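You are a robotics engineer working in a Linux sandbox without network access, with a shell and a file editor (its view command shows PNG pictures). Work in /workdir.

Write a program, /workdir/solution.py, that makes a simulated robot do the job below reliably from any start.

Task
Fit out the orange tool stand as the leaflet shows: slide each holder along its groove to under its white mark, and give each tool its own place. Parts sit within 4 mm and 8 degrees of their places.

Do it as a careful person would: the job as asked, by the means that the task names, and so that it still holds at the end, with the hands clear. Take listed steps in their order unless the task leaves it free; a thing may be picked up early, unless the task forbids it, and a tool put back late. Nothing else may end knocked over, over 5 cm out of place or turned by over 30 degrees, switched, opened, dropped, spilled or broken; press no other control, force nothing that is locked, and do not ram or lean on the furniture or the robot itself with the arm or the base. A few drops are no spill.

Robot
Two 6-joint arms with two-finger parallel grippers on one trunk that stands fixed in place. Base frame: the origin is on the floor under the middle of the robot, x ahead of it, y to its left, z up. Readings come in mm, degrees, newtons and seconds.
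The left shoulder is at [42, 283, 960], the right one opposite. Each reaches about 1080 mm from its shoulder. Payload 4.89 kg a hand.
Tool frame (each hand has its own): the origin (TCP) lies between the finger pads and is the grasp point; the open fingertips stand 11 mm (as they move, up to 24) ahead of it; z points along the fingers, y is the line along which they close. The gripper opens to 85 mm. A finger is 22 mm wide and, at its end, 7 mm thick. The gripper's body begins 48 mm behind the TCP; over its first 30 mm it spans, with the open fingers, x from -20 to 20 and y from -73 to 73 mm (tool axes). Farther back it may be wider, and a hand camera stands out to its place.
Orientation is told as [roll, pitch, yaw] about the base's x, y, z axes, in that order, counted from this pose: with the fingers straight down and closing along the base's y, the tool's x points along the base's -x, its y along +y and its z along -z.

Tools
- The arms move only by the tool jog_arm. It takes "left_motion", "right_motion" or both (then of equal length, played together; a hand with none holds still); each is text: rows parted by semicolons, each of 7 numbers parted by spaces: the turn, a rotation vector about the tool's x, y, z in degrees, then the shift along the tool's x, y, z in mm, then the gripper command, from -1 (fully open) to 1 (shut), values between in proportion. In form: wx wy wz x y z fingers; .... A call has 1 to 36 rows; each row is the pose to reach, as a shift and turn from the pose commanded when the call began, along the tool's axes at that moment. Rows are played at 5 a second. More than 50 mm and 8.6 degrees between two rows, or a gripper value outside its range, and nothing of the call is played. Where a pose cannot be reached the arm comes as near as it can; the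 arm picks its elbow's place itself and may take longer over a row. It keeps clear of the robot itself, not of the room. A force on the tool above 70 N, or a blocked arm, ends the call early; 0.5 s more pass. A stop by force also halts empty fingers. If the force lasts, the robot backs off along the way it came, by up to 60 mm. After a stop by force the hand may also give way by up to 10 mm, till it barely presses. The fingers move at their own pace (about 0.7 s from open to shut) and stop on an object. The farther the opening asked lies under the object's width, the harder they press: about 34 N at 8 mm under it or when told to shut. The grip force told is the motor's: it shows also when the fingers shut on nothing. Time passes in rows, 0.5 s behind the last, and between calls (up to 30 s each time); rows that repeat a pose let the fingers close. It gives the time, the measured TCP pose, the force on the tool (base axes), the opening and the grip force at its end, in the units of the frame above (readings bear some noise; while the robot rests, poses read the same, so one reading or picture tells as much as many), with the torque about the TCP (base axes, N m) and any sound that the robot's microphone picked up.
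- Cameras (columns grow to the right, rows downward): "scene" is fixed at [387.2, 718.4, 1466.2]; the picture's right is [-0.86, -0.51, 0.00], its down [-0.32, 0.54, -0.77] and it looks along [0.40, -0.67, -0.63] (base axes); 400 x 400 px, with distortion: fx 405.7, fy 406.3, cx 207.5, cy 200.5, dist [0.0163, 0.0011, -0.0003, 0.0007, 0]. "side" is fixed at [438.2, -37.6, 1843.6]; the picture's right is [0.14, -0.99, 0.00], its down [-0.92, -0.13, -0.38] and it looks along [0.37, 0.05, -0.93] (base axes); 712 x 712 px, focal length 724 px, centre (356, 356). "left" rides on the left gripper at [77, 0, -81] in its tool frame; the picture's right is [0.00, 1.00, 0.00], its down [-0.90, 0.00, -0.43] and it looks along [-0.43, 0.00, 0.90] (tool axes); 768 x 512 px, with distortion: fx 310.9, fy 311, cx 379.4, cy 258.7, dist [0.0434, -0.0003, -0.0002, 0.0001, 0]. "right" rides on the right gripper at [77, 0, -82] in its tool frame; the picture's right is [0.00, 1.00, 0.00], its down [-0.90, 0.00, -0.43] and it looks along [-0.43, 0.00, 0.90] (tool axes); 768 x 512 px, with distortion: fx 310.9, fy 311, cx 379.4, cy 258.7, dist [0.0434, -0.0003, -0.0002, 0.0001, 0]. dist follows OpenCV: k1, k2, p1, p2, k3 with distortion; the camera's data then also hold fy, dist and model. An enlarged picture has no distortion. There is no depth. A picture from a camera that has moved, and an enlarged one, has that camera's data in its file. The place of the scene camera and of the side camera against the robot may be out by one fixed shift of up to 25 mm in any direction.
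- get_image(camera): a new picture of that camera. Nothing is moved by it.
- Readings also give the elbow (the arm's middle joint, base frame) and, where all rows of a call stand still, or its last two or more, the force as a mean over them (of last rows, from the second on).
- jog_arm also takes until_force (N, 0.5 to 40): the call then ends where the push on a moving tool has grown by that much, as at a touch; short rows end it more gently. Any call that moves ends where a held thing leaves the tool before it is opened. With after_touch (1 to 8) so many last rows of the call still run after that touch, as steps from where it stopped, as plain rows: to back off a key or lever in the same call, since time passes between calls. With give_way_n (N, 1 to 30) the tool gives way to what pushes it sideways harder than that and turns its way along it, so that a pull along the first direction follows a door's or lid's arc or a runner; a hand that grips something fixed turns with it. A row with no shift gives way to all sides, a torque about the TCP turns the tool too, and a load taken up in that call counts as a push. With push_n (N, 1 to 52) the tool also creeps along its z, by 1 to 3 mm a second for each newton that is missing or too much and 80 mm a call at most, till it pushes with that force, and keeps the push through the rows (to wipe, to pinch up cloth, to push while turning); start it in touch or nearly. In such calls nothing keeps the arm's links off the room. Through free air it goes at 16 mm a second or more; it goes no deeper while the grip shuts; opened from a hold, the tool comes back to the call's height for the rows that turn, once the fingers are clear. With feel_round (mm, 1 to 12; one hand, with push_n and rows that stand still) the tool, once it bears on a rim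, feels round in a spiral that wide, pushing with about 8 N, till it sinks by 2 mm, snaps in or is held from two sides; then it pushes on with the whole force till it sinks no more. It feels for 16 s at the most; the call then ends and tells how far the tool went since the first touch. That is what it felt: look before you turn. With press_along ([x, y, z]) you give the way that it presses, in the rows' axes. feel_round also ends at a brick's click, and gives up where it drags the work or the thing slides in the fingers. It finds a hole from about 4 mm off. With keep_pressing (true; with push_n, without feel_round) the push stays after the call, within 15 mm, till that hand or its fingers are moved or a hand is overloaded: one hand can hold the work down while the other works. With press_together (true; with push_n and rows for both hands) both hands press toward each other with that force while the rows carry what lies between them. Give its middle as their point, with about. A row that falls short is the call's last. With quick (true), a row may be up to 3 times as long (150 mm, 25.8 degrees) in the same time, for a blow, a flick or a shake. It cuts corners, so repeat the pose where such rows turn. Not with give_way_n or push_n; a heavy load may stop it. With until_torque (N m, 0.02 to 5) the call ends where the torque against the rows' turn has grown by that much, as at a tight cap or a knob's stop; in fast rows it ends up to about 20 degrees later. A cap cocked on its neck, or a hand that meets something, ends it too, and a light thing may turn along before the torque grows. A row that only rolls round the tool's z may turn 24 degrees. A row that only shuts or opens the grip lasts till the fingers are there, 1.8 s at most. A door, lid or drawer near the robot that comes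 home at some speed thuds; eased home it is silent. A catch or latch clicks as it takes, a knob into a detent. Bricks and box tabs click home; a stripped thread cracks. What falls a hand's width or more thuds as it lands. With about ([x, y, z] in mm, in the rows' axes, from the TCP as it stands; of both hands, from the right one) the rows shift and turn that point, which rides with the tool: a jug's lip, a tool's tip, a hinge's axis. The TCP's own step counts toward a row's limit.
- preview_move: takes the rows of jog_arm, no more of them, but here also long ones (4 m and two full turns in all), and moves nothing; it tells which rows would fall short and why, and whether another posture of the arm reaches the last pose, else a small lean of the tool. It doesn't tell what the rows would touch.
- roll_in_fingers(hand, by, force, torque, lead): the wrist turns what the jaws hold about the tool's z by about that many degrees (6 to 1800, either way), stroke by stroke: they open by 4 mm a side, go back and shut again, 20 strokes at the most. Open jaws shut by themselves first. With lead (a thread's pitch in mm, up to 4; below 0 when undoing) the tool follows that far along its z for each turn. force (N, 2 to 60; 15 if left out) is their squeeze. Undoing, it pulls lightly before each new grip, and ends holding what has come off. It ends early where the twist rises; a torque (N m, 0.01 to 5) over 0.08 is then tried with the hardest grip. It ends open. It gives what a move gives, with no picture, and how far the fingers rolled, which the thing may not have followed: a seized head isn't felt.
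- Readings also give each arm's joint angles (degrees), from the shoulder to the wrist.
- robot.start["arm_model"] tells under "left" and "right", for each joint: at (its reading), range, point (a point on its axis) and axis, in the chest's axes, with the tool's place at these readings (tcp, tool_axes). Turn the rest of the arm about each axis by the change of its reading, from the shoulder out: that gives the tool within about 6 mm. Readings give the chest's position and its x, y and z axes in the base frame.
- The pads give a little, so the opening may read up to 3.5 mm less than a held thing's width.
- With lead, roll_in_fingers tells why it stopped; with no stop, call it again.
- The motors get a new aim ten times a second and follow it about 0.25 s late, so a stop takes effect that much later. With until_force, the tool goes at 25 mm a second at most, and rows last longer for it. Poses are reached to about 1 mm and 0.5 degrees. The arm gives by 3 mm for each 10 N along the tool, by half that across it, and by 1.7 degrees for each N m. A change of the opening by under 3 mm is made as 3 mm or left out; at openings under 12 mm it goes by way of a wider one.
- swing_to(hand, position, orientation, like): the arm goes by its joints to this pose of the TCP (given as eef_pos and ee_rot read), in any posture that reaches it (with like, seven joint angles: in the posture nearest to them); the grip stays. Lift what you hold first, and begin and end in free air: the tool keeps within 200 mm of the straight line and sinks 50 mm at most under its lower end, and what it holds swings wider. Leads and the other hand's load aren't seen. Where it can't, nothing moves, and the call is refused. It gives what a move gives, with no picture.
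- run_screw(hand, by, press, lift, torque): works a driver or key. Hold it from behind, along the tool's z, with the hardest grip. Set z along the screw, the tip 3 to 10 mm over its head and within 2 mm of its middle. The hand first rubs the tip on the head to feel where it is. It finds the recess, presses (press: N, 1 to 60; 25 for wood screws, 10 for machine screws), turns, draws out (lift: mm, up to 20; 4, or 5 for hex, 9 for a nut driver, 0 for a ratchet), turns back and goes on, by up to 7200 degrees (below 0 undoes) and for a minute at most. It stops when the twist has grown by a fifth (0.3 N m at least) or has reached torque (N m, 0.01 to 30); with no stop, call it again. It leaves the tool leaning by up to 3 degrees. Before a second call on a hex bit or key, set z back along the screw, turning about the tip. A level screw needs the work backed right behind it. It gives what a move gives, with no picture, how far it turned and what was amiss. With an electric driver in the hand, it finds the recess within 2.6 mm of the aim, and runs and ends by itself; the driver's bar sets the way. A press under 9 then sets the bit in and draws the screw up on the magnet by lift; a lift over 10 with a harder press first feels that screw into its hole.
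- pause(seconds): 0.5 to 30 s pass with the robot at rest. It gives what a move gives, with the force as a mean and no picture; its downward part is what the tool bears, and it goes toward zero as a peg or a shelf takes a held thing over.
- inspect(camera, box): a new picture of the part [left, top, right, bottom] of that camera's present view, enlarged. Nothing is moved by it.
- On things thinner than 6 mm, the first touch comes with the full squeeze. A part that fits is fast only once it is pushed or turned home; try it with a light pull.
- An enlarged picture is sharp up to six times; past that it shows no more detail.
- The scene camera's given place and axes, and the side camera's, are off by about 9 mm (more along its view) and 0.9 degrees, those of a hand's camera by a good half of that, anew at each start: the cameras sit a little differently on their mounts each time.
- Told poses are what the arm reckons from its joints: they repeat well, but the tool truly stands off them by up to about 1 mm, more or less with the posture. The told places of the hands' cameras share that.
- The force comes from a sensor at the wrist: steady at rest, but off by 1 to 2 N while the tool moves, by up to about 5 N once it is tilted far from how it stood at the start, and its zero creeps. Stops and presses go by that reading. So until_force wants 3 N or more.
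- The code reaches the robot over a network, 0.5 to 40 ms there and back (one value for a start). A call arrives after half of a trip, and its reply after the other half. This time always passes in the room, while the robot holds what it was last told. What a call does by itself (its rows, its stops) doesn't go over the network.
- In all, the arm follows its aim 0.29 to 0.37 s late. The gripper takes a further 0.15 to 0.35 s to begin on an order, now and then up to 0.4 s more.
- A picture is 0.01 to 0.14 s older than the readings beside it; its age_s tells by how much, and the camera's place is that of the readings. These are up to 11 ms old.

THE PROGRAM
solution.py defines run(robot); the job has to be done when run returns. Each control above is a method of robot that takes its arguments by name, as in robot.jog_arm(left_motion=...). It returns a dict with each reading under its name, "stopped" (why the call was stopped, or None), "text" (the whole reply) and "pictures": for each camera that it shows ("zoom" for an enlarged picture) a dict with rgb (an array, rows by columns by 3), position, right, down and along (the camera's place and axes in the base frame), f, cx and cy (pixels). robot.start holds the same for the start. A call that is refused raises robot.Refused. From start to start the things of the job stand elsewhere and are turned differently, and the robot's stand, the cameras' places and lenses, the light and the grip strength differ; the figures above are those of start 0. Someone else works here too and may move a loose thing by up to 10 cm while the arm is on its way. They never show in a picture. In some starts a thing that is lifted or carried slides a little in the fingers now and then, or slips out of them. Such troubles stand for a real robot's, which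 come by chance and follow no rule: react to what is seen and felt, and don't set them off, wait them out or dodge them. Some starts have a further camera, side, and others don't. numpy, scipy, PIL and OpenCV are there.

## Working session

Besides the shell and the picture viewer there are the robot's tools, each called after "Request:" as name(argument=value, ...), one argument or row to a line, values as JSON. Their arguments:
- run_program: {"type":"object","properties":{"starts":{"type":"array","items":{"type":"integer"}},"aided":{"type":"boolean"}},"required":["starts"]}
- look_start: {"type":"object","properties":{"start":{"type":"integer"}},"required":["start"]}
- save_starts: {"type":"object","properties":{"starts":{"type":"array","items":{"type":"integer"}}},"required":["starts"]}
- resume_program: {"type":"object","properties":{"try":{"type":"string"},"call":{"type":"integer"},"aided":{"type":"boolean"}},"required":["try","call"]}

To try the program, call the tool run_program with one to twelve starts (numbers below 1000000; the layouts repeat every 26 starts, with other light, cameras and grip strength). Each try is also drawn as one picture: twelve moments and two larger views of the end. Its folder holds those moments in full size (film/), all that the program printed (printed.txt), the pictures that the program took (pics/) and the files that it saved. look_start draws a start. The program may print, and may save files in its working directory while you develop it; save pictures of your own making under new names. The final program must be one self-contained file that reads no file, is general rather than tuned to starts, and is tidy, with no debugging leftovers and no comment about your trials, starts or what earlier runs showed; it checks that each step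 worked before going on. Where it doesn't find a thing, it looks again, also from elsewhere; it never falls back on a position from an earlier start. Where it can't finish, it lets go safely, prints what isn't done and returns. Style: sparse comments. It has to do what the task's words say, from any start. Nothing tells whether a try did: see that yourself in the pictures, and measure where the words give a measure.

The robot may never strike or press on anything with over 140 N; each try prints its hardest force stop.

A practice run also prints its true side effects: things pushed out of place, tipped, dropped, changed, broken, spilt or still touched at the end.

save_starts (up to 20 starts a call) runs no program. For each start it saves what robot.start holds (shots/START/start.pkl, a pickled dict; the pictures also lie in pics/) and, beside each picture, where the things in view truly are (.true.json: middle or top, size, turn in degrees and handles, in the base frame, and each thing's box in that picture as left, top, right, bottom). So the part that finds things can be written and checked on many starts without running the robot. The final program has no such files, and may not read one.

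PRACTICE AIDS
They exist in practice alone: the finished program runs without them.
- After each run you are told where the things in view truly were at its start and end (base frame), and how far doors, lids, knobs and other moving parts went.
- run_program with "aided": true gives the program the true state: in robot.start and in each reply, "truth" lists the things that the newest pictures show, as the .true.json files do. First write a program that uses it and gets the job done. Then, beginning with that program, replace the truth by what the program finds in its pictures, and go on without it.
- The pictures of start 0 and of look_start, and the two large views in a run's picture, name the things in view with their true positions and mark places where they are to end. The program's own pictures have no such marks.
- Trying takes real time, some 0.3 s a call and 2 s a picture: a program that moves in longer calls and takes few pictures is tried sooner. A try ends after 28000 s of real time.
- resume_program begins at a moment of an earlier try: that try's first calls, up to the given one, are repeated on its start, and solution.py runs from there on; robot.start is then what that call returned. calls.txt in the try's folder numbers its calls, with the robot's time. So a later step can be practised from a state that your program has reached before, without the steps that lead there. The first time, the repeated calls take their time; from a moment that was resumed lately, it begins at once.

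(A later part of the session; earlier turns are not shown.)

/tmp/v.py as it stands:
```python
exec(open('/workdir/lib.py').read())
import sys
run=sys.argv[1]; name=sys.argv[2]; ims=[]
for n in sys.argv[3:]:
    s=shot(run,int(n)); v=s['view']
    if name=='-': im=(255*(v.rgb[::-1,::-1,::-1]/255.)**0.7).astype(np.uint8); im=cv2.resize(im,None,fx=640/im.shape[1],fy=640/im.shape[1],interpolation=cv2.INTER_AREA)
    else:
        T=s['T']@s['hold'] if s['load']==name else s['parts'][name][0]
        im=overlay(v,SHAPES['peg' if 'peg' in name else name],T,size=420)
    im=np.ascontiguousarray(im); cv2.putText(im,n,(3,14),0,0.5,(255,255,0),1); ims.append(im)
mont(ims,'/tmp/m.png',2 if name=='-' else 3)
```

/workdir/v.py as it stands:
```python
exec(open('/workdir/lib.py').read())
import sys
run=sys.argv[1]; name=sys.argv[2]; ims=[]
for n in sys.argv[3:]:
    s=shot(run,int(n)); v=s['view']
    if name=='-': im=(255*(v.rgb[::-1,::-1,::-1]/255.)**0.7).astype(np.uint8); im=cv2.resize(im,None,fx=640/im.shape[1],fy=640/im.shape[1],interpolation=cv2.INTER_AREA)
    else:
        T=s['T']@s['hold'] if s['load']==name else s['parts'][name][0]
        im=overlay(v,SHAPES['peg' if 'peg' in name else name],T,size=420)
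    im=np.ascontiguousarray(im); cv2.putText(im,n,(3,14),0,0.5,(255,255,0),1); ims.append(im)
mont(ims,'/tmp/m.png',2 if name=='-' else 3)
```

View /tmp/m.png

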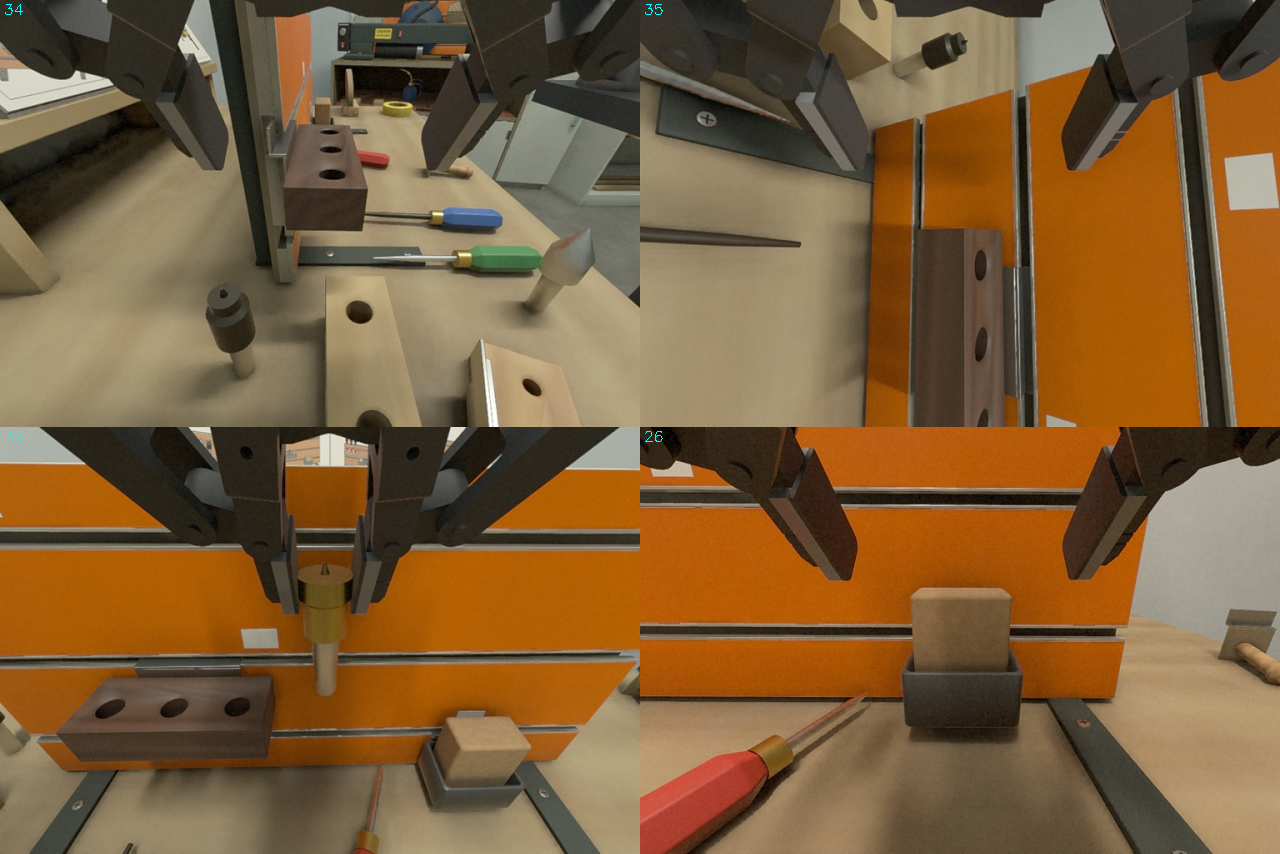

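```bash
cd /workdir; python3 v.py 013 "cork block" 25 27 28 29 30 37; sed -n 260,520p runs/013_start0/log.txt | grep -v "look\|  find" | cut -c1-130
```

```text
[248 t498 c73]    jog l 5 F [-0.7 -0.2 -1.2] op 21.4 None
[249 t502 c73]    jog l 3 F [-1.1 -0.8  0.9] op 21.4 stopped in row 16 (left hand): the force on the tool changed by as muc
[251 t504 c73]   put black centre [ 667.69 -217.66  779.  ] [   0.      0.   -119.23 -210.82 -217.46    0.  ]
[251 t504 c73] DO black centre
[251 t504 c74]  take black centre left cost 1.9 w 21.8 z [-0.24 -0.44 -0.87] x [ 0.42  0.76 -0.5 ]
[253 t507 c74]   ! confirm the disc has moved
[253 t507 c74]   ! take the disc has moved
[253 t507 c74]   ! do the disc has moved
[253 t507 c74] DO black centre
[253 t507 c75]  take black centre left cost 1.9 w 21.8 z [-0.24 -0.43 -0.87] x [ 0.42  0.76 -0.49]
[255 t510 c75]   confirm black centre [-0.06  0.24  0.29 -0.26 -0.09  0.01]
[259 t516 c75]    jog l 6 F [-0.4  0.8  0. ] op 36.3 None
[262 t521 c75]    jog l None F [-0.6  0.7 -1.1] op 11.2 stopped in row 4 (left hand): the held thing left the tool; the comman
[262 t521 c75]   ! take the black centre left the fingers
[262 t521 c75]   ! do the black centre left the fingers
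[262 t521 c75] DO black centre
[262 t521 c75]  seek black centre
[266 t527 c76]  found black centre [ 699.06 -244.42  747.2 ] [  89.39  -42.6   102.58 -204.25 -213.93    2.39]
[266 t527 c77]  take black centre right cost 3.8 w 21.8 z [-0.08  0.1  -0.99] x [-0.63  0.77  0.13]
[269 t538 c77]   confirm black centre [-3.72 -0.58 -0.47  0.63 -4.19 -0.43]
[273 t545 c77]    jog r 6 F [ 0.6 -0.3  0.9] op 36.0 None
[276 t549 c77]   held 22.1 [ 0.4  0.  -2.2]
[276 t549 c77]  bring
[277 t554 c77]   at z [ 0.93 -0.27 -0.23] x [-0.23  0.05 -0.97]
[278 t554 c77]   hold [ 0.    7.3  -0.47 -1.22  0.02 -1.96] 1 0.82 best 0.82/109
[278 t554 c78]   sight walnut rack [0.19 0.48 0.2 ] [ 0.29  0.86 -0.09] 0.52/654 0.38/198
[281 t559 c78]    jog r 3 F [ 2.9 -2.1 -3.3] op 22.1 stopped in row 6 (right hand): the force on the tool changed by as muc
[283 t560 c78]   hold [ 0.08  0.02  0.01  0.22  0.02 -0.21] 1 0.83 best 0.83/110
[283 t560 c78]   sight walnut rack [ 0.02 -2.84  0.01] [ 0.43  1.02 -0.18] 0.53/608 0.41/175
[286 t564 c78]    jog r 3 F [ 2.4 -2.  -3.4] op 22.1 stopped in row 7 (right hand): the force on the tool changed by as muc
[288 t565 c78]   hold [ 0.11 -0.17  0.01  0.08  0.04  0.01] 1 0.84 best 0.84/113
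[288 t565 c78]   sight walnut rack [0.44 1.99 0.04] [ 0.22  1.32 -0.06] 0.53/607 0.42/175
[291 t569 c78]    jog r 3 F [ 2.7 -1.8 -3.4] op 22.1 stopped in row 6 (right hand): the force on the tool changed by as muc
[293 t570 c78]   hold [-0.05  0.1  -0.03 -0.02  0.02 -0.02] 1 0.85 best 0.85/107
[293 t570 c78]   sight walnut rack [ 0.03 -1.54 -0.15] [ 0.48  1.03 -0.08] 0.53/603 0.42/174
[296 t574 c78]    jog r 3 F [ 2.8 -2.1 -3.3] op 22.1 stopped in row 7 (right hand): the force on the tool changed by as muc
[298 t576 c78]   hold [ 0.14 -0.1   0.08  0.03  0.01  0.  ] 1 0.84 best 0.84/112
[298 t576 c78]   sight walnut rack [-0.1  -2.61  0.14] [ 0.42  0.93 -0.11] 0.53/607 0.42/175
[301 t580 c78]    jog r 3 F [ 2.3 -2.4 -3.4] op 22.1 stopped in row 6 (right hand): the force on the tool changed by as muc
[303 t581 c78]   hold [ 0.09  0.04  0.02 -0.05  0.04  0.04] 1 0.84 best 0.84/111
[303 t581 c78]   sight walnut rack [ 0.28 -0.26  0.02] [ 0.39  1.01 -0.07] 0.54/606 0.42/173
[306 t585 c78]    jog r 3 F [ 2.7 -1.6 -3.3] op 22.1 stopped in row 6 (right hand): the force on the tool changed by as muc
[307 t586 c78]   ! do the black centre does not go in
[307 t586 c78]  set_down
[308 t586 c78]   hold [ 0.01  0.03  0.05  0.02  0.02 -0.04] 1 0.84 best 0.84/110
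[310 t595 c84]   hold [-0.05 -0.07 -0.05 -0.2   0.04  0.23] 1 0.90 best 0.90/112
[311 t598 c84]    jog r 5 F [ 2.1 -1.9 -5.2] op 22.1 None
[312 t602 c84]    jog r 3 F [ 2.3 -2.  -3.6] op 22.1 None
[314 t605 c84]   put black centre [ 674.72 -195.28  779.  ] [   0.      0.     -1.55 -203.79 -195.09   -0.  ]
[314 t605 c84] DO black centre
[314 t605 c85]  take black centre right cost 1.9 w 21.8 z [ 0.5  -0.01 -0.87] x [-0.87  0.02 -0.5 ]
[316 t609 c85]   ! confirm the disc has moved
[316 t609 c85]   ! take the disc has moved
[316 t609 c85]   ! do the disc has moved
[316 t609 c85] DO silver centre
[316 t609 c86]  take silver centre right cost 2.0 w 24.0 z [ 0.5  -0.07 -0.87] x [-0.86  0.11 -0.5 ]
[318 t614 c86]   confirm silver centre [-0.17  0.13  0.26 -0.46  0.09  0.06]
[322 t621 c86]    jog r 6 F [ 0.3 -0.6 -2.1] op 37.6 None
[325 t625 c86]   held 24.1 [ 1.1 -0.1 -4.1]
[325 t625 c86]  bring
[326 t628 c87]   at z [ 0.51 -0.02 -0.86] x [-0.86  0.01 -0.51]
[327 t628 c87]   hold [-0.98  1.6   0.52 -0.14 -0.47 -1.26] 1 0.74 best 0.74/78
[327 t628 c87]   sight walnut rack [-2.71  1.45 -1.08] [-0.05 -2.17 -0.83] 0.46/669 0.35/218
[330 t632 c87]    jog r 3 F [ 1.  -0.5 -1.4] op 24.1 stopped in row 5 (right hand): the force on the tool changed by as muc
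[332 t633 c87]   hold [ 0.07 -2.09 -0.06  0.74  0.13 -0.01] 1 0.76 best 0.76/78
[332 t633 c87]   sight walnut rack [-1.89 -0.67  0.46] [-0.15 -0.76  0.33] 0.42/689 0.37/216
[335 t637 c87]    jog r 3 F [ 1.1 -0.2 -1.2] op 24.1 stopped in row 6 (right hand): the force on the tool changed by as muc
[337 t638 c87]   hold [-0.49 -8.82  0.25  2.62  0.18  0.88] 1 0.66 best 0.66/78
[337 t638 c87]   sight walnut rack [ 0.11 -2.95 -0.66] [ 0.1   0.37 -0.49] 0.45/683 0.32/219
[340 t642 c87]    jog r 3 F [ 0.5 -0.1 -0.9] op 24.1 stopped in row 5 (right hand): the force on the tool changed by as muc
[342 t644 c87]   hold [ 0.64  8.64 -0.34 -2.27 -0.03 -1.28] 1 0.78 best 0.78/80
[342 t644 c87]   sight walnut rack [-0.7   3.95 -0.06] [-0.02 -0.31 -0.62] 0.45/675 0.39/209
[345 t648 c87]    jog r 3 F [ 0.7  0.2 -3.1] op 24.1 stopped in row 6 (right hand): the force on the tool changed by as muc
[347 t649 c87]   hold [ 0.4   2.8  -0.42 -1.46  0.36  1.15] 1 0.77 best 0.77/79
[347 t649 c87]   sight walnut rack [-1.06  2.31 -0.57] [ 0.18 -0.88 -1.07] 0.45/685 0.35/217
[350 t653 c87]    jog r 3 F [ 1.1 -0.4 -1.6] op 24.1 stopped in row 5 (right hand): the force on the tool changed by as muc
[352 t654 c87]   hold [-0.09 -2.26 -0.02  0.63 -0.05  0.24] 1 0.78 best 0.78/80
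[352 t654 c87]   sight walnut rack [ 0.51  0.27 -1.1 ] [ 0.04  0.41 -0.25] 0.46/665 0.36/218
[355 t658 c87]    jog r 3 F [ 0.6 -0.7 -1.3] op 24.1 stopped in row 5 (right hand): the force on the tool changed by as muc
[356 t659 c87]   ! do the silver centre does not go in
[356 t659 c87]  set_down
[357 t659 c87]   hold [-0.57  1.2   0.47 -0.01 -0.57 -0.67] 1 0.74 best 0.74/78
[359 t665 c90]   hold [ 0.2  -1.59 -0.1   0.4   0.14 -0.11] 1 0.85 best 0.85/78
[360 t668 c90]    jog r 5 F [ 1.4 -0.7 -3.5] op 24.1 None
[361 t672 c90]    jog r 3 F [ 1.5  0.  -1.5] op 24.1 stopped in row 17 (right hand): the force on the tool changed by as mu
[363 t675 c90]   put silver centre [707.59 -97.7  779.51] [   0.     -0.     -7.24 -170.94  -97.49    0.  ]
[363 t675 c90] DO silver centre
[363 t675 c91]  take silver centre right cost 2.0 w 24.0 z [ 0.5  -0.06 -0.87] x [-0.86  0.11 -0.5 ]
[365 t677 c91]   confirm silver centre [-0.   -0.22  0.43  1.29 -0.75  0.21]
[369 t684 c91]    jog r 6 F [ 0.  -0.4 -1.7] op 38.3 None
[372 t688 c91]   held 24.1 [ 1.4 -0.5 -4.1]
[372 t688 c91]  bring
[373 t692 c91]   at z [ 0.52 -0.01 -0.85] x [-0.85  0.01 -0.52]
[374 t692 c92]   hold [ 0.52 -6.34 -0.35  3.84  0.29 -0.79] 1 0.68 best 0.68/78
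[374 t692 c92]   sight walnut rack [-1.51  0.71 -0.18] [ 0.15 -0.9  -1.33] 0.45/665 0.32/216
[377 t696 c92]    jog r 3 F [ 1.4  0.5 -1.2] op 24.1 stopped in row 7 (right hand): the force on the tool changed by as muc
[379 t697 c92]   hold [-0.77  6.63  0.38 -2.58 -0.2   0.97] 1 0.76 best 0.76/83
[379 t697 c92]   sight walnut rack [-0.18  4.76 -0.7 ] [-0.05  0.23 -0.13] 0.46/667 0.44/209
[382 t702 c92]    jog r 3 F [ 0.3 -0.3 -3.3] op 24.1 None
[383 t704 c92]    jog r 5 F [ 0.5  0.  -3. ] op 24.1 None
[384 t706 c92]    jog r 3 F [ 0.2 -1.  -1.5] op 24.1 stopped in row 4 (right hand): the force on the tool changed by as muc
[388 t710 c92]   sight walnut rack [-1.3  -1.08  0.86] [ 0.04 -0.75  0.17] 0.50/603 0.40/196
[388 t710 c92]  check silver centre [-0.57  5.98  1.48] [6.18 0.79] 0.78/55
[388 t710 c92]   ! do the silver centre is 6 mm and 1 degrees off its place
[388 t710 c92] DO silver centre
[390 t712 c92]   sight walnut rack [-1.29  1.29  0.31] [ 0.09 -0.74  0.35] 0.52/831 0.38/207
[390 t712 c92]  check silver centre [0.71 3.88 0.73] [4.01 1.5 ] 0.61/49
[390 t712 c92]   ! do the silver centre is 4 mm and 2 degrees off its place
[390 t712 c92] DO silver centre
[392 t714 c92]   sight walnut rack [-1.25 -1.14  0.09] [ 0.09 -0.76  0.15] 0.55/904 0.39/206
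[392 t714 c92]  check silver centre [1.06 5.47 0.04] [5.57 1.6 ] 0.55/49
[392 t714 c92]   ! do the silver centre is 6 mm and 2 degrees off its place
[392 t714 c92] DO silver centre
[394 t716 c92]   sight walnut rack [-1.43 -2.02  0.41] [ 0.03 -0.85  0.29] 0.53/652 0.40/207
[394 t716 c92]  check silver centre [ 1.32  6.76 -0.3 ] [6.89 2.27] 0.62/50
[394 t716 c92]   ! do the silver centre is 7 mm and 2 degrees off its place
[394 t716 c92] DO beech rack
[394 t716 c95]  take beech rack left cost 1.2 w 44.0 z [ 0.1   0.24 -0.97] x [0.36 0.9  0.26]
[397 t729 c95]   confirm beech rack [ 0.18  0.21  0.03 -0.07 -0.14  0.75]
[401 t736 c95]    jog l 6 F [-0.8  0.2 -0.2] op 58.4 None
[404 t741 c95]   held 43.6 [-0.2  0.6 -2. ]
[404 t741 c95]  set_down
[405 t741 c95]   hold [-0.05 -0.58  0.25  0.34 -0.02 -0.34] 1 0.93 best 0.93/198
[407 t744 c96]   hold [ 0.03 -0.14  0.05  0.07 -0.06 -0.1 ] 1 0.93 best 0.93/198
[408 t746 c96]    jog l 5 F [ 0.1  0.3 -1.8] op 43.6 None
[409 t750 c96]    jog l 3 F [-0.1  0.4 -0.1] op 43.6 stopped in row 13 (left hand): the force on the tool changed by as muc
[411 t753 c96]   put beech rack [692.98 335.4  765.29] [  -0.      0.    -13.65 -167.3   331.15    0.  ]
[411 t753 c97]  take beech rack left cost 1.7 w 44.0 z [-0.06 -0.25 -0.97] x [-0.23 -0.94  0.26]
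[414 t760 c97]   confirm beech rack [-0.27  0.26 -0.21  0.67  0.    0.42]
[418 t767 c97]    jog l 6 F [-1.3 -0.4 -0.5] op 58.4 None
[421 t771 c97]   held 43.6 [-1.   1.2 -2.8]
[421 t771 c97]  bring
[422 t774 c97]   at z [-0.   -0.25 -0.97] x [ 0.   -0.97  0.25]
[423 t774 c97]   hold [ 0.05 -2.67 -0.14  0.58  0.14 -0.61] 1 0.91 best 0.91/199
[423 t774 c97]   sight board [-0.49 -0.02 -0.06] [-0.    0.03 -0.02] 0.52/65
[424 t776 c97]    jog l 6 F [-1.3  0.5 -1.5] op 43.6 None
[425 t776 c97]   hold [-0.03 -0.07  0.03  0.01 -0.03 -0.01] 1 0.94 best 0.94/200
[425 t776 c97]   sight board [ 0. -0.  0.] [ 0. -0. -0.] 0.27/10
[428 t781 c97]    jog l 4 F [-0.8  2.  -2. ] op 43.6 stopped in row 7 (left hand): the force on the tool changed by as much
[428 t781 c97]    progress -0.7 [-0.14 -0.14  0.07] [-0.02 -0.    0.19]
[432 t786 c97]    jog l 4 F [-1.   1.4 -1.6] op 43.6 stopped in row 7 (left hand): the force on the tool changed by as much
[432 t786 c97]    progress -0.4 [ 0.11 -0.34 -0.41] [ 0.58 -0.   -0.21]
[436 t791 c97]    jog l 4 F [-1.   1.7 -1.7] op 43.6 stopped in row 8 (left hand): the force on the tool changed by as much
[436 t791 c97]    progress -0.5 [ 0.16 -0.14  0.07] [-1.42  0.   -0.01]
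[440 t796 c97]    jog l 4 F [-1.7  2.  -2.6] op 43.6 stopped in row 7 (left hand): the force on the tool changed by as much
[440 t796 c97]    progress -0.6 [ 0.32 -0.03  0.16] [ 0.08 -0.    1.09]
[444 t802 c97]    jog l 4 F [-0.9  1.9 -2.3] op 43.6 stopped in row 7 (left hand): the force on the tool changed by as much
[444 t802 c97]    progress -0.9 [-0.01  0.06 -0.03] [ 0.08  0.   -1.01]
[448 t807 c97]    jog l 4 F [-0.5  1.4 -2.2] op 43.6 stopped in row 7 (left hand): the force on the tool changed by as much
[448 t807 c97]    progress -0.5 [-0.11 -0.14 -0.03] [ 0.88 -0.    1.19]
[452 t812 c97]    jog l 4 F [-1.3  1.2 -2. ] op 43.6 stopped in row 7 (left hand): the force on the tool changed by as much
[452 t812 c97]    progress -0.8 [-0.08 -0.24 -0.12] [-0.92  0.   -1.61]
[456 t817 c97]    jog l 4 F [-0.8  1.2 -1. ] op 43.6 stopped in row 7 (left hand): the force on the tool changed by as much
[456 t817 c97]    progress -0.4 [ 0.12 -0.34 -0.12] [ 0.58 -0.   -0.91]
[460 t823 c97]    jog l 4 F [-1.  1. -1.] op 43.6 stopped in row 7 (left hand): the force on the tool changed by as much
[460 t823 c97]    progress -0.7 [0.19 0.37 0.26] [-1.12  0.    0.99]
[464 t828 c98]    jog l 4 F [-1.6  1.4 -1.8] op 43.6 stopped in row 7 (left hand): the force on the tool changed by as much
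[464 t828 c98]    progress -0.7 [ 0.32  0.06 -0.12] [ 1.08 -0.    0.29]
[468 t833 c98]    jog l 4 F [-1.5  1.1 -2. ] op 43.6 stopped in row 7 (left hand): the force on the tool changed by as much
[468 t833 c98]    progress -0.8 [-0.28  0.16  0.16] [-2.12  0.   -0.01]
[472 t838 c98]    jog l 4 F [-0.8  1.3 -1.7] op 43.6 stopped in row 8 (left hand): the force on the tool changed by as much
[472 t838 c98]    progress -0.6 [ 0.22 -0.24 -0.12] [-0.22 -0.    2.19]
[476 t844 c98]    jog l 4 F [-0.4  1.9 -1.7] op 43.6 stopped in row 7 (left hand): the force on the tool changed by as much
[476 t844 c98]    progress -0.8 [-0.24 -0.14  0.07] [-0.02  0.   -2.51]
[479 t846 c98]   hold [-0.04 -0.08 -0.01  0.    0.01 -0.  ] 1 0.94 best 0.94/199
[479 t846 c98]   sight board [ 0. -0.  0.] [ 0. -0. -0.] 0.28/8
[482 t850 c98]    jog l 4 F [-0.7  1.  -1.4] op 43.6 stopped in row 8 (left hand): the force on the tool changed by as much
[482 t850 c98]    progress -0.6 [-0.05 -0.42 -0.04] [-0.03 -0.    0.7 ]
[486 t856 c98]    jog l 4 F [-0.7  1.5 -2.4] op 43.6 stopped in row 7 (left hand): the force on the tool changed by as much
[486 t856 c98]    progress -0.8 [-0.22 -0.12 -0.13] [ 0.67 -0.   -0.  ]
[490 t861 c98]    jog l 4 F [-0.9  0.9 -1.6] op 43.6 stopped in row 8 (left hand): the force on the tool changed by as much
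[490 t861 c98]    progress -0.5 [ 0.01  0.08 -0.23] [-1.23  0.   -0.  ]
[494 t866 c98]    jog l 4 F [-0.6  1.8 -2.6] op 43.6 stopped in row 8 (left hand): the force on the tool changed by as much
[494 t866 c98]    progress -0.6 [ 0.01 -0.22 -0.23] [-0.33 -0.    1.  ]
[498 t872 c98]    jog l 4 F [-0.7  1.2 -1.6] op 43.6 stopped in row 8 (left hand): the force on the tool changed by as much
[498 t872 c98]    progress -0.5 [ 0.31 -0.12 -0.23] [-0.43  0.   -0.8 ]
[502 t877 c98]    jog l 4 F [-0.7  1.8 -3.1] op 43.6 stopped in row 7 (left hand): the force on the tool changed by as much
[502 t877 c98]    progress -0.9 [-0.05  0.18 -0.04] [ 1.17 -0.    1.  ]
[506 t882 c98]    jog l 4 F [-0.9  0.4 -1.3] op 43.6 stopped in row 7 (left hand): the force on the tool changed by as much
[506 t882 c98]    progress -0.5 [-0.05  0.08 -0.04] [-1.23  0.   -1.  ]
[510 t888 c98]    jog l 4 F [-2.1  1.5 -2. ] op 43.6 stopped in row 7 (left hand): the force on the tool changed by as much
[510 t888 c98]    progress -0.8 [-0.12 -0.12 -0.13] [ 0.77 -0.   -1.3 ]
[514 t893 c98]    jog l 4 F [-1.4  1.7 -1.7] op 43.6 stopped in row 7 (left hand): the force on the tool changed by as much
[514 t893 c98]    progress -0.6 [ 0.15  0.18 -0.04] [-1.83  0.    0.6 ]
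[518 t898 c98]    jog l 4 F [-1.7  2.2 -1.5] op 43.6 stopped in row 7 (left hand): the force on the tool changed by as much
[518 t898 c98]    progress -0.6 [ 0.15 -0.32 -0.03] [ 1.47 -0.    0.3 ]
[522 t903 c98]    jog l 4 F [-0.6  1.6 -1.6] op 43.6 stopped in row 7 (left hand): the force on the tool changed by as much
[522 t903 c98]    progress -0.6 [-0.02  0.28 -0.13] [-2.13  0.   -0.7 ]
[526 t909 c98]    jog l 4 F [-1.   0.2 -2.9] op 43.6 stopped in row 9 (left hand): the force on the tool changed by as much
[526 t909 c98]    progress 0.9 [-0.24 -0.12  0.25] [-0.13 -0.    2.2 ]
[530 t914 c98]    jog l 4 F [-1.   1.8 -1.2] op 43.6 stopped in row 7 (left hand): the force on the tool changed by as much
[530 t914 c98]    progress -0.8 [ 0.18  0.08 -0.13] [-0.23  0.   -1.8 ]
[533 t918 c98]   ! do the beech rack does not enter its groove
[533 t918 c98]  set_down
[534 t918 c98]   hold [ 0.06  0.02  0.02 -0.    0.02  0.02] 1 0.93 best 0.93/198
[536 t922 c99]   hold [-0.02 -0.07  0.01 -0.02 -0.09  0.07] 1 0.92 best 0.92/199
[537 t925 c99]    jog l 5 F [-0.8 -0.4 -1. ] op 43.6 None
[538 t929 c99]    jog l 3 F [-1.1  0.1  0.5] op 43.6 stopped in row 17 (left hand): the force on the tool changed by as muc
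[540 t932 c99]   put beech rack [695.38 368.2  765.29] [   0.      0.    -64.37 -175.06  351.41    0.  ]
[540 t932 c99] DO beech rack
[540 t932 c99]  take beech rack left cost 1.7 w 44.0 z [-0.23 -0.11 -0.97] x [-0.87 -0.42  0.26]
[542 t933 c99]   confirm beech rack [-0.19  0.27 -0.21 -0.84 -0.02  0.38]
[546 t940 c99]    jog l 6 F [-0.5  0.5 -0.9] op 58.4 None
[549 t944 c100]   held 43.9 [-1.1  1.  -2.8]
[549 t944 c100]  bring
[550 t947 c100]   at z [-0.   -0.26 -0.97] x [-0.   -0.97  0.26]
[551 t947 c100]   hold [-0.22 -0.72  0.22 -0.25 -0.01 -0.7 ] 1 0.92 best 0.92/196
```

View /tmp/m.png

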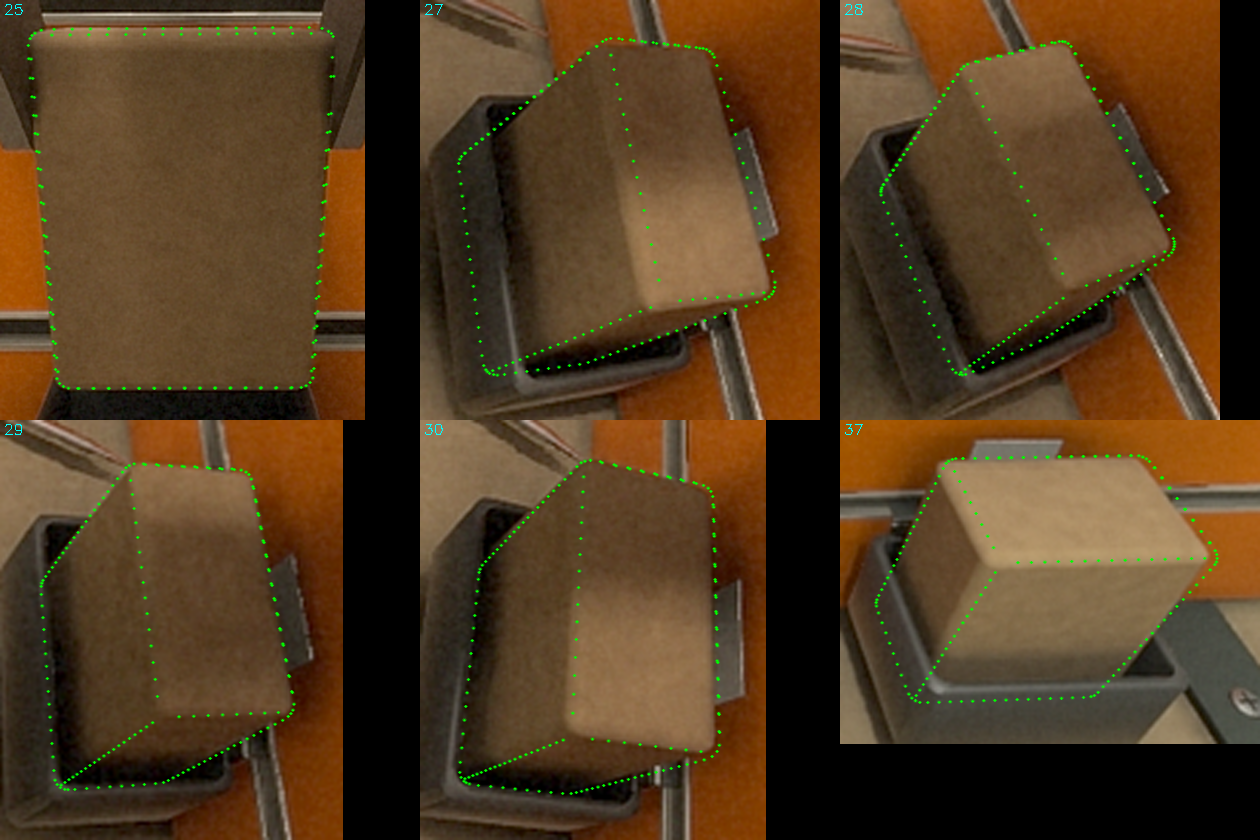

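```bash
cd /workdir; sed -n 520,900p runs/013_start0/log.txt | grep -v "look\|  find\|jog . 4 F\|jog . 6 F.*None\|   ! take\|   ! confirm" | cut -c1-120 | sed 's/stopped in row \([0-9]*\).*/stop \1/; s/ c[0-9]*\]/]/'
```

```text
[551 t947]   hold [-0.22 -0.72  0.22 -0.25 -0.01 -0.7 ] 1 0.92 best 0.92/196
[551 t947]   sight board [-0.27 -0.06 -0.1 ] [ 0.    0.01 -0.02] 0.52/65
[553 t950]   hold [-0.08  0.01 -0.01 -0.02 -0.03  0.06] 1 0.93 best 0.93/198
[553 t950]   sight board [ 0. -0.  0.] [ 0. -0. -0.] 0.36/7
[556 t956]    progress 6.9 [-0.05  0.09  0.  ] [-0.38  0.    0.36]
[556 t956]    progress 6.9 [-0.05  0.09  0.  ] [-0.38  0.    0.36]
[557 t959]    jog l 12 F [-0.9  1.4 -1.1] op 43.6 None
[557 t959]    progress 54.8 [-0.08  0.09  0.1 ] [-0.28  0.    0.16]
[561 t963]   sight board [-0.32  0.18 -0.01] [ 0.01 -0.   -0.16] 0.56/78
[561 t963]  check beech rack [ 0.13 49.82  0.  ] [49.82  0.24] 0.89/175
[561 t963]  push beech rack [ -0.01 -49.82  -0.  ]
[565 t974]    jog l 12 F [-2.1  0.6 -0.2] op 0.0 None
[567 t976]   pushed left [ 0.84 -0.5  -0.22] [-0.48 -0.87  0.13]
[569 t978]   sight board [-1.51  0.14  0.36] [ 0.03 -0.1  -0.  ] 0.46/423
[569 t978]  check beech rack [ 2.47  1.48 -2.4 ] [3.75 3.08] 0.61/163
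[569 t978]   ! do the beech rack is 4 mm and 3 degrees off its place
[569 t978] DO beech rack
[571 t981]   sight board [-0.18 -0.02  0.04] [-0.04 -0.01 -0.06] 0.49/573
[571 t981]  check beech rack [-0.23  5.23  0.38] [5.25 3.11] 0.52/228
[571 t981]  push beech rack [-0.   -5.23 -0.  ]
[575 t989]    jog l 12 F [-2.8 -0.7  0.1] op 0.0 None
[577 t992]   pushed left [ 0.87 -0.5   0.  ] [-0.5  -0.87 -0.  ]
[579 t993]   sight board [-1.    0.06 -0.1 ] [ 0.   -0.07  0.04] 0.45/388
[579 t993]  check beech rack [-1.46  2.05 -0.71] [2.62 2.82] 0.67/129
[579 t993]  push beech rack [-0.   -2.05 -0.  ]
[583 t1000]    jog l 12 F [-1.8  0.6 -0.4] op 0.0 None
[585 t1003]   pushed left [ 0.38 -0.64 -0.67] [-0.31 -0.77  0.55]
[587 t1005]   sight board [-0.58  0.14  0.19] [ 0.02  0.03 -0.03] 0.55/299
[587 t1005]  check beech rack [-0.22  2.84  0.18] [2.85 0.3 ] 0.82/230
[587 t1005]  push beech rack [-0.   -2.84 -0.  ]
[591 t1012]    jog l 12 F [-3.  -0.2 -1.5] op 0.0 None
[593 t1014]   pushed left [ 0.84 -0.5  -0.22] [-0.48 -0.87  0.13]
[595 t1016]   sight board [-1.36  0.34  0.07] [ 0.   -0.08  0.04] 0.49/418
[595 t1016]  check beech rack [ 1.42  1.78 -1.9 ] [2.96 2.55] 0.82/164
[595 t1016] DO blue tool
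[595 t1016]  take blue tool left cost 1.3 w 24.6 z [ 0.26 -0.02 -0.97] x [-0.96  0.08 -0.26]
[597 t1022]   confirm blue tool [-0.12  0.2  -0.17 -0.18 -0.22 -0.67]
[604 t1033]   held 24.8 [-1.9  0.  -2.3]
[604 t1033]  bring
[606 t1041]   at z [ 0.83  0.48 -0.28] x [0.25 0.12 0.96]
[607 t1041]   hold [-0.87  1.1   0.86  0.25 -0.12 -1.93] 1 0.75 best 0.75/100
[607 t1041]   sight beech rack [-3.98 -0.05 -0.74] [-0.05 -1.6   0.48] 0.26/91 0.68/120
[610 t1046]    jog l 3 F [-1.4 -0.5 -1.4] op 24.8 None
[611 t1050]    jog l 5 F [-1.3 -2.2 -0.2] op 24.8 None
[612 t1052]    jog l 3 F [-1.3 -1.1  0.5] op 24.8 stop 4
[616 t1056]   sight beech rack [-1.02 -0.8   0.12] [ 0.1  -1.79  0.46] 0.43/389 0.79/176
[616 t1056]  check blue tool [-0.1  -0.68  2.82] [2.9  2.87] 0.75/92
[616 t1056] DO green tool
[616 t1056]  take green tool left cost 5.2 w 24.6 z [ 0.26 -0.   -0.97] x [-0.97  0.01 -0.26]
[619 t1064]   confirm green tool [-0.33 -0.15 -0.33  0.09 -0.4  -0.64]
[626 t1075]   held 24.8 [-1.1  0.  -1.6]
[626 t1075]  bring
[628 t1082]   at z [ 0.83 -0.49 -0.29] x [ 0.25 -0.14  0.96]
[629 t1082]   hold [ 1.11  0.93 -0.42  0.15  0.54 -1.39] 1 0.67 best 0.67/101
[629 t1082]   sight beech rack [-4.33  0.38 -0.32] [-0.05 -1.89  0.09] 0.57/662 0.67/99
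[632 t1087]    jog l 3 F [-2.2 -0.6  0. ] op 24.8 None
[633 t1091]    jog l 5 F [-2.5  0.  -0.1] op 24.8 None
[634 t1092]    jog l 3 F [-2.8 -0.7  1.2] op 24.8 stop 5
[638 t1097]   sight beech rack [-2.17  0.19  1.09] [-0.11 -1.85  0.42] 0.62/848 0.80/183
[638 t1097]  check green tool [0.99 0.05 0.98] [1.39 2.35] 0.77/96
[638 t1097] DO red tool
[638 t1097]  take red tool left cost 4.0 w 24.6 z [ 0.24 -0.09 -0.97] x [-0.9   0.35 -0.26]
[641 t1106]   confirm red tool [-0.37 -0.44 -0.02 -2.74  0.15  0.05]
[648 t1117]   held 24.8 [-0.6 -0.3 -2.3]
[648 t1117]  bring
[650 t1126]   at z [ 0.83 -0.48 -0.29] x [ 0.25 -0.14  0.96]
[651 t1126]   hold [ 0.29  6.22  0.49 -4.83 -0.05 -2.52] 1 0.72 best 0.72/82
[651 t1126]   sight beech rack [-4.46 -0.09 -0.27] [-0.05 -1.83 -0.03] 0.56/715 0.71/98
[654 t1131]    jog l 3 F [-2.8 -0.6 -0.1] op 24.8 None
[655 t1134]    jog l 5 F [-2.2 -1.2 -0.2] op 24.8 None
[656 t1136]    jog l 3 F [-2.4 -0.6  2.2] op 24.8 None
[660 t1141]   sight beech rack [-1.99 -0.21  0.41] [-0.15 -1.7   0.32] 0.61/841 0.83/131
[660 t1141]  check red tool [-0.62 -0.47  2.73] [2.83 2.37] 0.79/80
[660 t1141] DO inner peg
[660 t1141]  take inner peg right cost 3.6 w 13 z [ 0.09 -0.03 -1.  ] x [-0.93  0.35 -0.1 ]
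[664 t1152]   confirm inner peg [-0.37 -1.04 -0.62 -0.23  0.04  2.63]
[671 t1164]   held 12.9 [ 0.1 -0.4 -1.6]
[671 t1164]  bring
[672 t1167]   at z [-0.01  0.01 -1.  ] x [-1.    0.    0.01]
[673 t1167]   hold [-1.77  0.63 -0.56 -0.21 -0.22  0.41] 1 0.78 best 0.78/105
[673 t1167]   sight board [-0.53  0.93  0.22] [ 0.04 -0.07 -0.  ] 0.58/401
[675 t1169]   hold [-0.38  0.04  0.06 -0.03 -0.17  0.1 ] 1 0.79 best 0.79/106
[675 t1169]   sight board [-0.45  1.   -0.14] [ 0.03 -0.04 -0.07] 0.56/388
[678 t1174]    progress 0.3 [ 0.2  -0.16  0.34] [ 0.24 -0.   -0.42]
[682 t1180]    progress 0.4 [0.09 0.03 0.03] [ 0.64 -0.   -0.42]
[686 t1185]    progress 0.1 [0.09 0.03 0.03] [-1.16  0.   -1.02]
[690 t1190]    progress 0.1 [0.09 0.03 0.03] [ 0.54 -0.    0.78]
[694 t1196]    progress 0.1 [0.09 0.03 0.03] [ 0.04  0.   -0.82]
[698 t1202]    progress 0.2 [ 0.1  -0.16  0.44] [ 1.74 -0.    1.48]
[702 t1207]    progress 0.1 [ 0.19 -0.17  0.04] [-0.66  0.   -1.82]
[706 t1212]    progress 0.2 [-0.11 -0.16  0.24] [ 1.04 -0.   -1.62]
[710 t1218]    progress 0.2 [-0.   -0.16  0.34] [-0.26 -0.    1.28]
[714 t1224]    progress 0.3 [ 0.1  -0.25  0.54] [ 2.64 -0.    0.48]
[718 t1230]    progress 1.1 [-0.31  0.03  0.23] [-2.06  0.   -0.62]
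[722 t1235]    progress -0.3 [-0.21  0.04  0.33] [ 0.04 -0.    1.78]
[726 t1240]    progress -0.3 [0.09 0.03 0.03] [-0.06  0.   -3.02]
[729 t1242]   hold [-1.74 -0.01  1.02 -0.03 -1.22  0.63] 1 0.78 best 0.78/105
[729 t1242]   sight board [-0.5   0.98 -0.05] [ 0.02 -0.01 -0.01] 0.58/384
[732 t1247]    progress -0.7 [ 0.04 -0.36  0.14] [ 0.25 -0.   -0.35]
[736 t1252]    progress -0.6 [0.34 0.06 0.41] [ 1.05 -0.    0.25]
[740 t1257]    progress -0.8 [0.34 0.03 0.01] [-0.65  0.   -0.45]
[744 t1262]    progress -0.9 [ 0.04 -0.15  0.22] [ 0.75 -0.    1.35]
[748 t1268]    progress -1.2 [-0.16  0.13  0.  ] [ 0.65 -0.   -0.45]
[752 t1273]    progress -0.6 [ 0.34 -0.15  0.22] [ 1.95 -0.    0.95]
[756 t1278]    progress -1.0 [0.04 0.15 0.3 ] [-0.65  0.   -0.85]
[760 t1284]    progress -0.9 [0.24 0.14 0.1 ] [ 0.85 -0.   -1.15]
[764 t1289]    progress -0.7 [ 0.24 -0.05  0.22] [-0.35 -0.    1.05]
[768 t1294]    progress -1.1 [ 0.34 -0.06  0.12] [ 1.85 -0.    0.45]
[772 t1300]    progress -0.7 [-0.06  0.15  0.2 ] [-2.35  0.   -0.35]
[776 t1305]    progress -1.2 [ 0.23  0.22 -0.11] [-0.35 -0.    2.75]
[780 t1310]    progress -1.0 [ 0.04 -0.27  0.03] [ 0.15  0.   -2.35]
[783 t1313]   ! do the inner peg does not enter its groove
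[783 t1313]  set_down
[784 t1313]   hold [-0.66 -0.13 -0.87 -0.1   0.23  0.23] 1 0.74 best 0.74/108
[786 t1318]   hold [-0.75 -0.38  0.22 -0.23 -0.44  0.49] 1 0.77 best 0.77/103
[787 t1321]    jog r 5 F [-0.1 -0.9 -0.6] op 12.9 None
[788 t1324]    jog r 3 F [-0.2 -0.6  0.8] op 12.9 stop 14
[790 t1327]   put inner peg [669.4  195.22 762.74] [   0.22   -5.67    4.47 -180.79  197.64    0.16]
[790 t1327] DO inner peg
[790 t1327]  take inner peg right cost 3.3 w 13 z [ 0.1   0.01 -1.  ] x [-0.99 -0.08 -0.1 ]
[792 t1329]   confirm inner peg [-0.1  -1.07 -0.88  0.39 -0.45  1.65]
[799 t1341]   held 12.9 [ 0.2 -0.9 -1.6]
[799 t1341]  bring
[800 t1345]   at z [-0.   -0.01 -1.  ] x [-1. -0.  0.]
[801 t1345]   hold [ 0.17  0.36  0.46  0.69 -0.   -0.5 ] 1 0.78 best 0.78/108
[801 t1345]   sight board [-0.66  0.95  0.07] [ 0.04 -0.03 -0.07] 0.60/403
[803 t1347]   hold [-0.28  0.02  0.12  0.14 -0.11 -0.21] 1 0.79 best 0.79/102
[803 t1347]   sight board [-0.75  0.98  0.45] [ 0.05 -0.05 -0.06] 0.55/407
[806 t1351]    progress -0.8 [ 0.04  0.14 -0.09] [-0.23  0.   -0.  ]
[810 t1357]    progress -0.5 [ 0.45 -0.16  0.51] [ 0.87 -0.    0.1 ]
[814 t1362]    progress -0.6 [0.35 0.14 0.31] [-0.93  0.    0.6 ]
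[818 t1367]    progress -1.0 [0.34 0.44 0.11] [ 0.37 -0.    0.5 ]
[822 t1373]    progress -0.7 [0.24 0.04 0.01] [ 0.47  0.   -2.  ]
[826 t1378]    progress -1.0 [-0.06  0.04  0.11] [ 1.47 -0.    1.2 ]
[830 t1383]    progress -1.2 [ 0.24  0.04 -0.19] [-0.73  0.   -2.  ]
[834 t1389]    progress -0.9 [ 0.24  0.04 -0.09] [ 1.67 -0.   -1.7 ]
[838 t1394]    progress -0.8 [ 0.25 -0.06  0.41] [-0.13 -0.    1.  ]
[842 t1399]    progress -0.9 [0.14 0.24 0.11] [ 2.27 -0.    0.4 ]
[846 t1406]    progress 6.6 [-0.16 -0.16  0.11] [-1.94  0.   -0.41]
[846 t1406]    progress 6.6 [-0.16 -0.16  0.11] [-1.94  0.   -0.41]
[847 t1414]    jog r 12 F [ 2.3 -1.3 -1. ] op 12.9 None
[847 t1414]    progress 171.7 [-0.15 -0.16  0.31] [-3.04  0.    0.84]
[851 t1419]   sight board [-0.45  0.52  0.58] [ 0.09 -0.01 -0.05] 0.53/750
[851 t1419]  check inner peg [-1.96  0.72  1.76] [2.73 0.7 ] 0.78/161
[851 t1419] DO outer peg
[851 t1419]  take outer peg right cost 3.1 w 13 z [ 0.1  -0.02 -1.  ] x [-0.96  0.25 -0.1 ]
[853 t1422]   confirm outer peg [ 0.01 -1.03  0.48 -0.66 -0.03  1.46]
[860 t1434]   held 12.9 [-0.1 -0.4 -0.7]
[860 t1434]  bring
[861 t1436]   at z [ 0.01  0.01 -1.  ] x [-1.   -0.01 -0.01]
[862 t1436]   hold [-0.68  0.71 -0.81  0.46  0.26 -0.09] 1 0.82 best 0.82/104
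[862 t1436]   sight board [-0.91  0.92  0.73] [ 0.06 -0.08 -0.07] 0.57/403
[864 t1439]   hold [-0.73 -0.24  0.08 -0.06 -0.28  0.18] 1 0.79 best 0.79/106
[864 t1439]   sight board [-0.28  1.14  0.13] [ 0.03 -0.01 -0.01] 0.56/399
[867 t1443]    progress -0.4 [-0.07  0.28 -0.06] [ 0.45  0.   -0.88]
[871 t1449]    progress -0.1 [ 0.33 -0.21  0.25] [ 0.95 -0.   -0.18]
[875 t1454]    progress -0.2 [-0.17 -0.02 -0.25] [-0.55  0.   -0.18]
[879 t1460]    progress 0.2 [-0.07 -0.02  0.05] [-0.35  0.    0.62]
[883 t1465]    progress 0.4 [-0.07 -0.11  0.25] [ 0.14  0.   -1.38]
[887 t1471]    progress 0.1 [ 0.03 -0.12 -0.25] [ 1.85 -0.    1.12]
[891 t1476]    progress 0.4 [ 0.13 -0.01  0.25] [-0.66  0.   -1.68]
[895 t1482]    progress 0.3 [-0.07  0.09  0.45] [ 0.84 -0.   -1.28]
[899 t1488]    progress 0.4 [ 0.43 -0.21  0.15] [-0.56 -0.    1.42]
[903 t1493]    progress 0.6 [0.43 0.19 0.34] [ 1.94 -0.   -0.38]
[907 t1499]    progress 0.2 [0.13 0.08 0.05] [-1.55  0.   -0.38]
[911 t1504]    progress 0.4 [0.23 0.09 0.15] [ 0.54 -0.    2.32]
[915 t1510]    progress 0.5 [ 0.23 -0.31  0.36] [-0.16  0.   -2.28]
[918 t1512]   hold [-1.36  0.29  0.52 -0.02 -0.69  0.29] 1 0.77 best 0.77/101
[918 t1512]   sight board [-1.41  0.7   1.27] [ 0.07 -0.07 -0.11] 0.54/398
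[921 t1517]    progress 0.4 [ 0.21 -0.09 -0.02] [ 0.28  0.   -0.88]
[925 t1522]    progress 0.3 [ 0.21 -0.09 -0.02] [ 1.28 -0.    0.12]
[929 t1528]    progress 0.5 [ 0.21 -0.09  0.08] [-0.92  0.   -0.48]
[933 t1534]    progress 0.7 [ 0.41 -0.08  0.28] [-0.12 -0.    0.92]
[937 t1539]    progress -0.1 [-0.1  -0.2  -0.21] [ 0.28  0.   -1.38]
[941 t1545]    progress 0.5 [ 0.31  0.21 -0.03] [ 1.28 -0.    0.92]
[945 t1550]    progress 0.3 [ 0.21 -0.19  0.09] [-0.52  0.   -1.88]
[949 t1556]    progress 0.4 [0.31 0.52 0.25] [ 0.98 -0.   -1.28]
[953 t1563]    progress 6.3 [0.01 0.11 0.07] [-0.93  0.    1.31]
[953 t1563]    progress 6.3 [0.01 0.11 0.07] [-0.93  0.    1.31]
[954 t1566]    jog r 12 F [ 0.6 -1.2 -2.8] op 12.9 None
[954 t1566]    progress 69.0 [0.01 0.11 0.07] [-2.36  0.    2.33]
[958 t1571]   sight board [-0.64  0.88  0.41] [ 0.07 -0.02 -0.08] 0.59/547
[958 t1571]  check outer peg [-2.22 -0.84  2.15] [3.21 0.72] 0.81/160
[958 t1571] DO tape
[958 t1571]  take tape right cost 1.4 w 76 z [ 0.22  0.13 -0.97] x [0.84 0.48 0.26]
[960 t1579]   confirm tape [ 0.15  0.3   0.23  0.49 -0.16  0.06]
[967 t1589]   held 72.3 [-0.3 -0.4 -1.5]
[967 t1589]  bring
[968 t1595]   at z [ 0.97  0.14 -0.19] x [-0.24  0.49 -0.84]
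[969 t1595]   hold [-0.28 -0.05  0.02 -0.33  0.04  0.48] 1 0.83 best 0.83/145
[969 t1595]   sight outer peg [-1.17  0.96  0.12] [ 0.15  0.12 -0.05] 0.50/487 0.00/0
[973 t1605]    jog r 3 F [ 2.4 -2.3 -4.5] op 72.3 None
[976 t1608]   sight outer peg [ 0.01  0.5  -1.56] [ 0.26 -1.2  -0.23] 0.48/427 0.77/62
[976 t1608]  check tape [-3.93 -0.3  -1.18] [4.11 1.35] 0.87/120
[976 t1608]  push tape [3.93 0.   0.11]
[980 t1615]    jog r 12 F [ 1.6 -1.4 -3.9] op 39.6 None
[982 t1617]   pushed right [ 0.95 -0.   -0.31] [-0.31 -0.   -0.95]
[984 t1619]   sight outer peg [ 0.09  0.8  -1.14] [ 0.14 -1.49 -0.05] 0.49/560 0.71/57
[984 t1619]  check tape [-0.06 -0.25 -1.35] [1.38 1.98] 0.80/121
[984 t1619] DO disc
[984 t1619]  take disc right cost 1.6 w 12 z [-0.   -0.34 -0.94] x [-0.01 -0.94  0.34]
[986 t1628]   ! do the disc is gone
[986 t1628] DO disc
[986 t1628]  seek disc
[997 t1650]  found disc [ 792.68 -372.95  789.08] [ 124.39    4.58  124.3   -85.82 -372.73   49.58]
[997 t1650]  take disc right cost 1.6 w 12 z [-0.   -0.34 -0.94] x [-0.01 -0.94  0.34]
[999 t1660]   ! do the disc is gone
[999 t1660] DO disc
[999 t1660]  seek disc
[1009 t1677]  found disc [ 778.01 -353.28  793.34] [   7.67  -89.66   -0.16 -100.49 -353.07   53.84]
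[1009 t1677]  take disc right cost 1.6 w 12 z [-0.03  0.34 -0.94] x [-0.08  0.94  0.34]
[1011 t1685]   ! do the disc has moved
[1011 t1685] DO disc
[1011 t1685]  take disc right cost 1.6 w 12 z [-0.   -0.34 -0.94] x [-0.01 -0.94  0.34]
[1014 t1695]   ! do the disc is gone
[1014 t1695] DO disc
[1014 t1695]  seek disc
[1025 t1715]  found disc [ 791.17 -367.24  792.89] [ 124.55    4.99  124.49  -87.32 -367.02   53.39]
[1025 t1715]  take disc right cost 1.6 w 12 z [-0.   -0.34 -0.94] x [-0.01 -0.94  0.34]
[1027 t1723]   ! do the disc is gone
[1028 t1728] end
```

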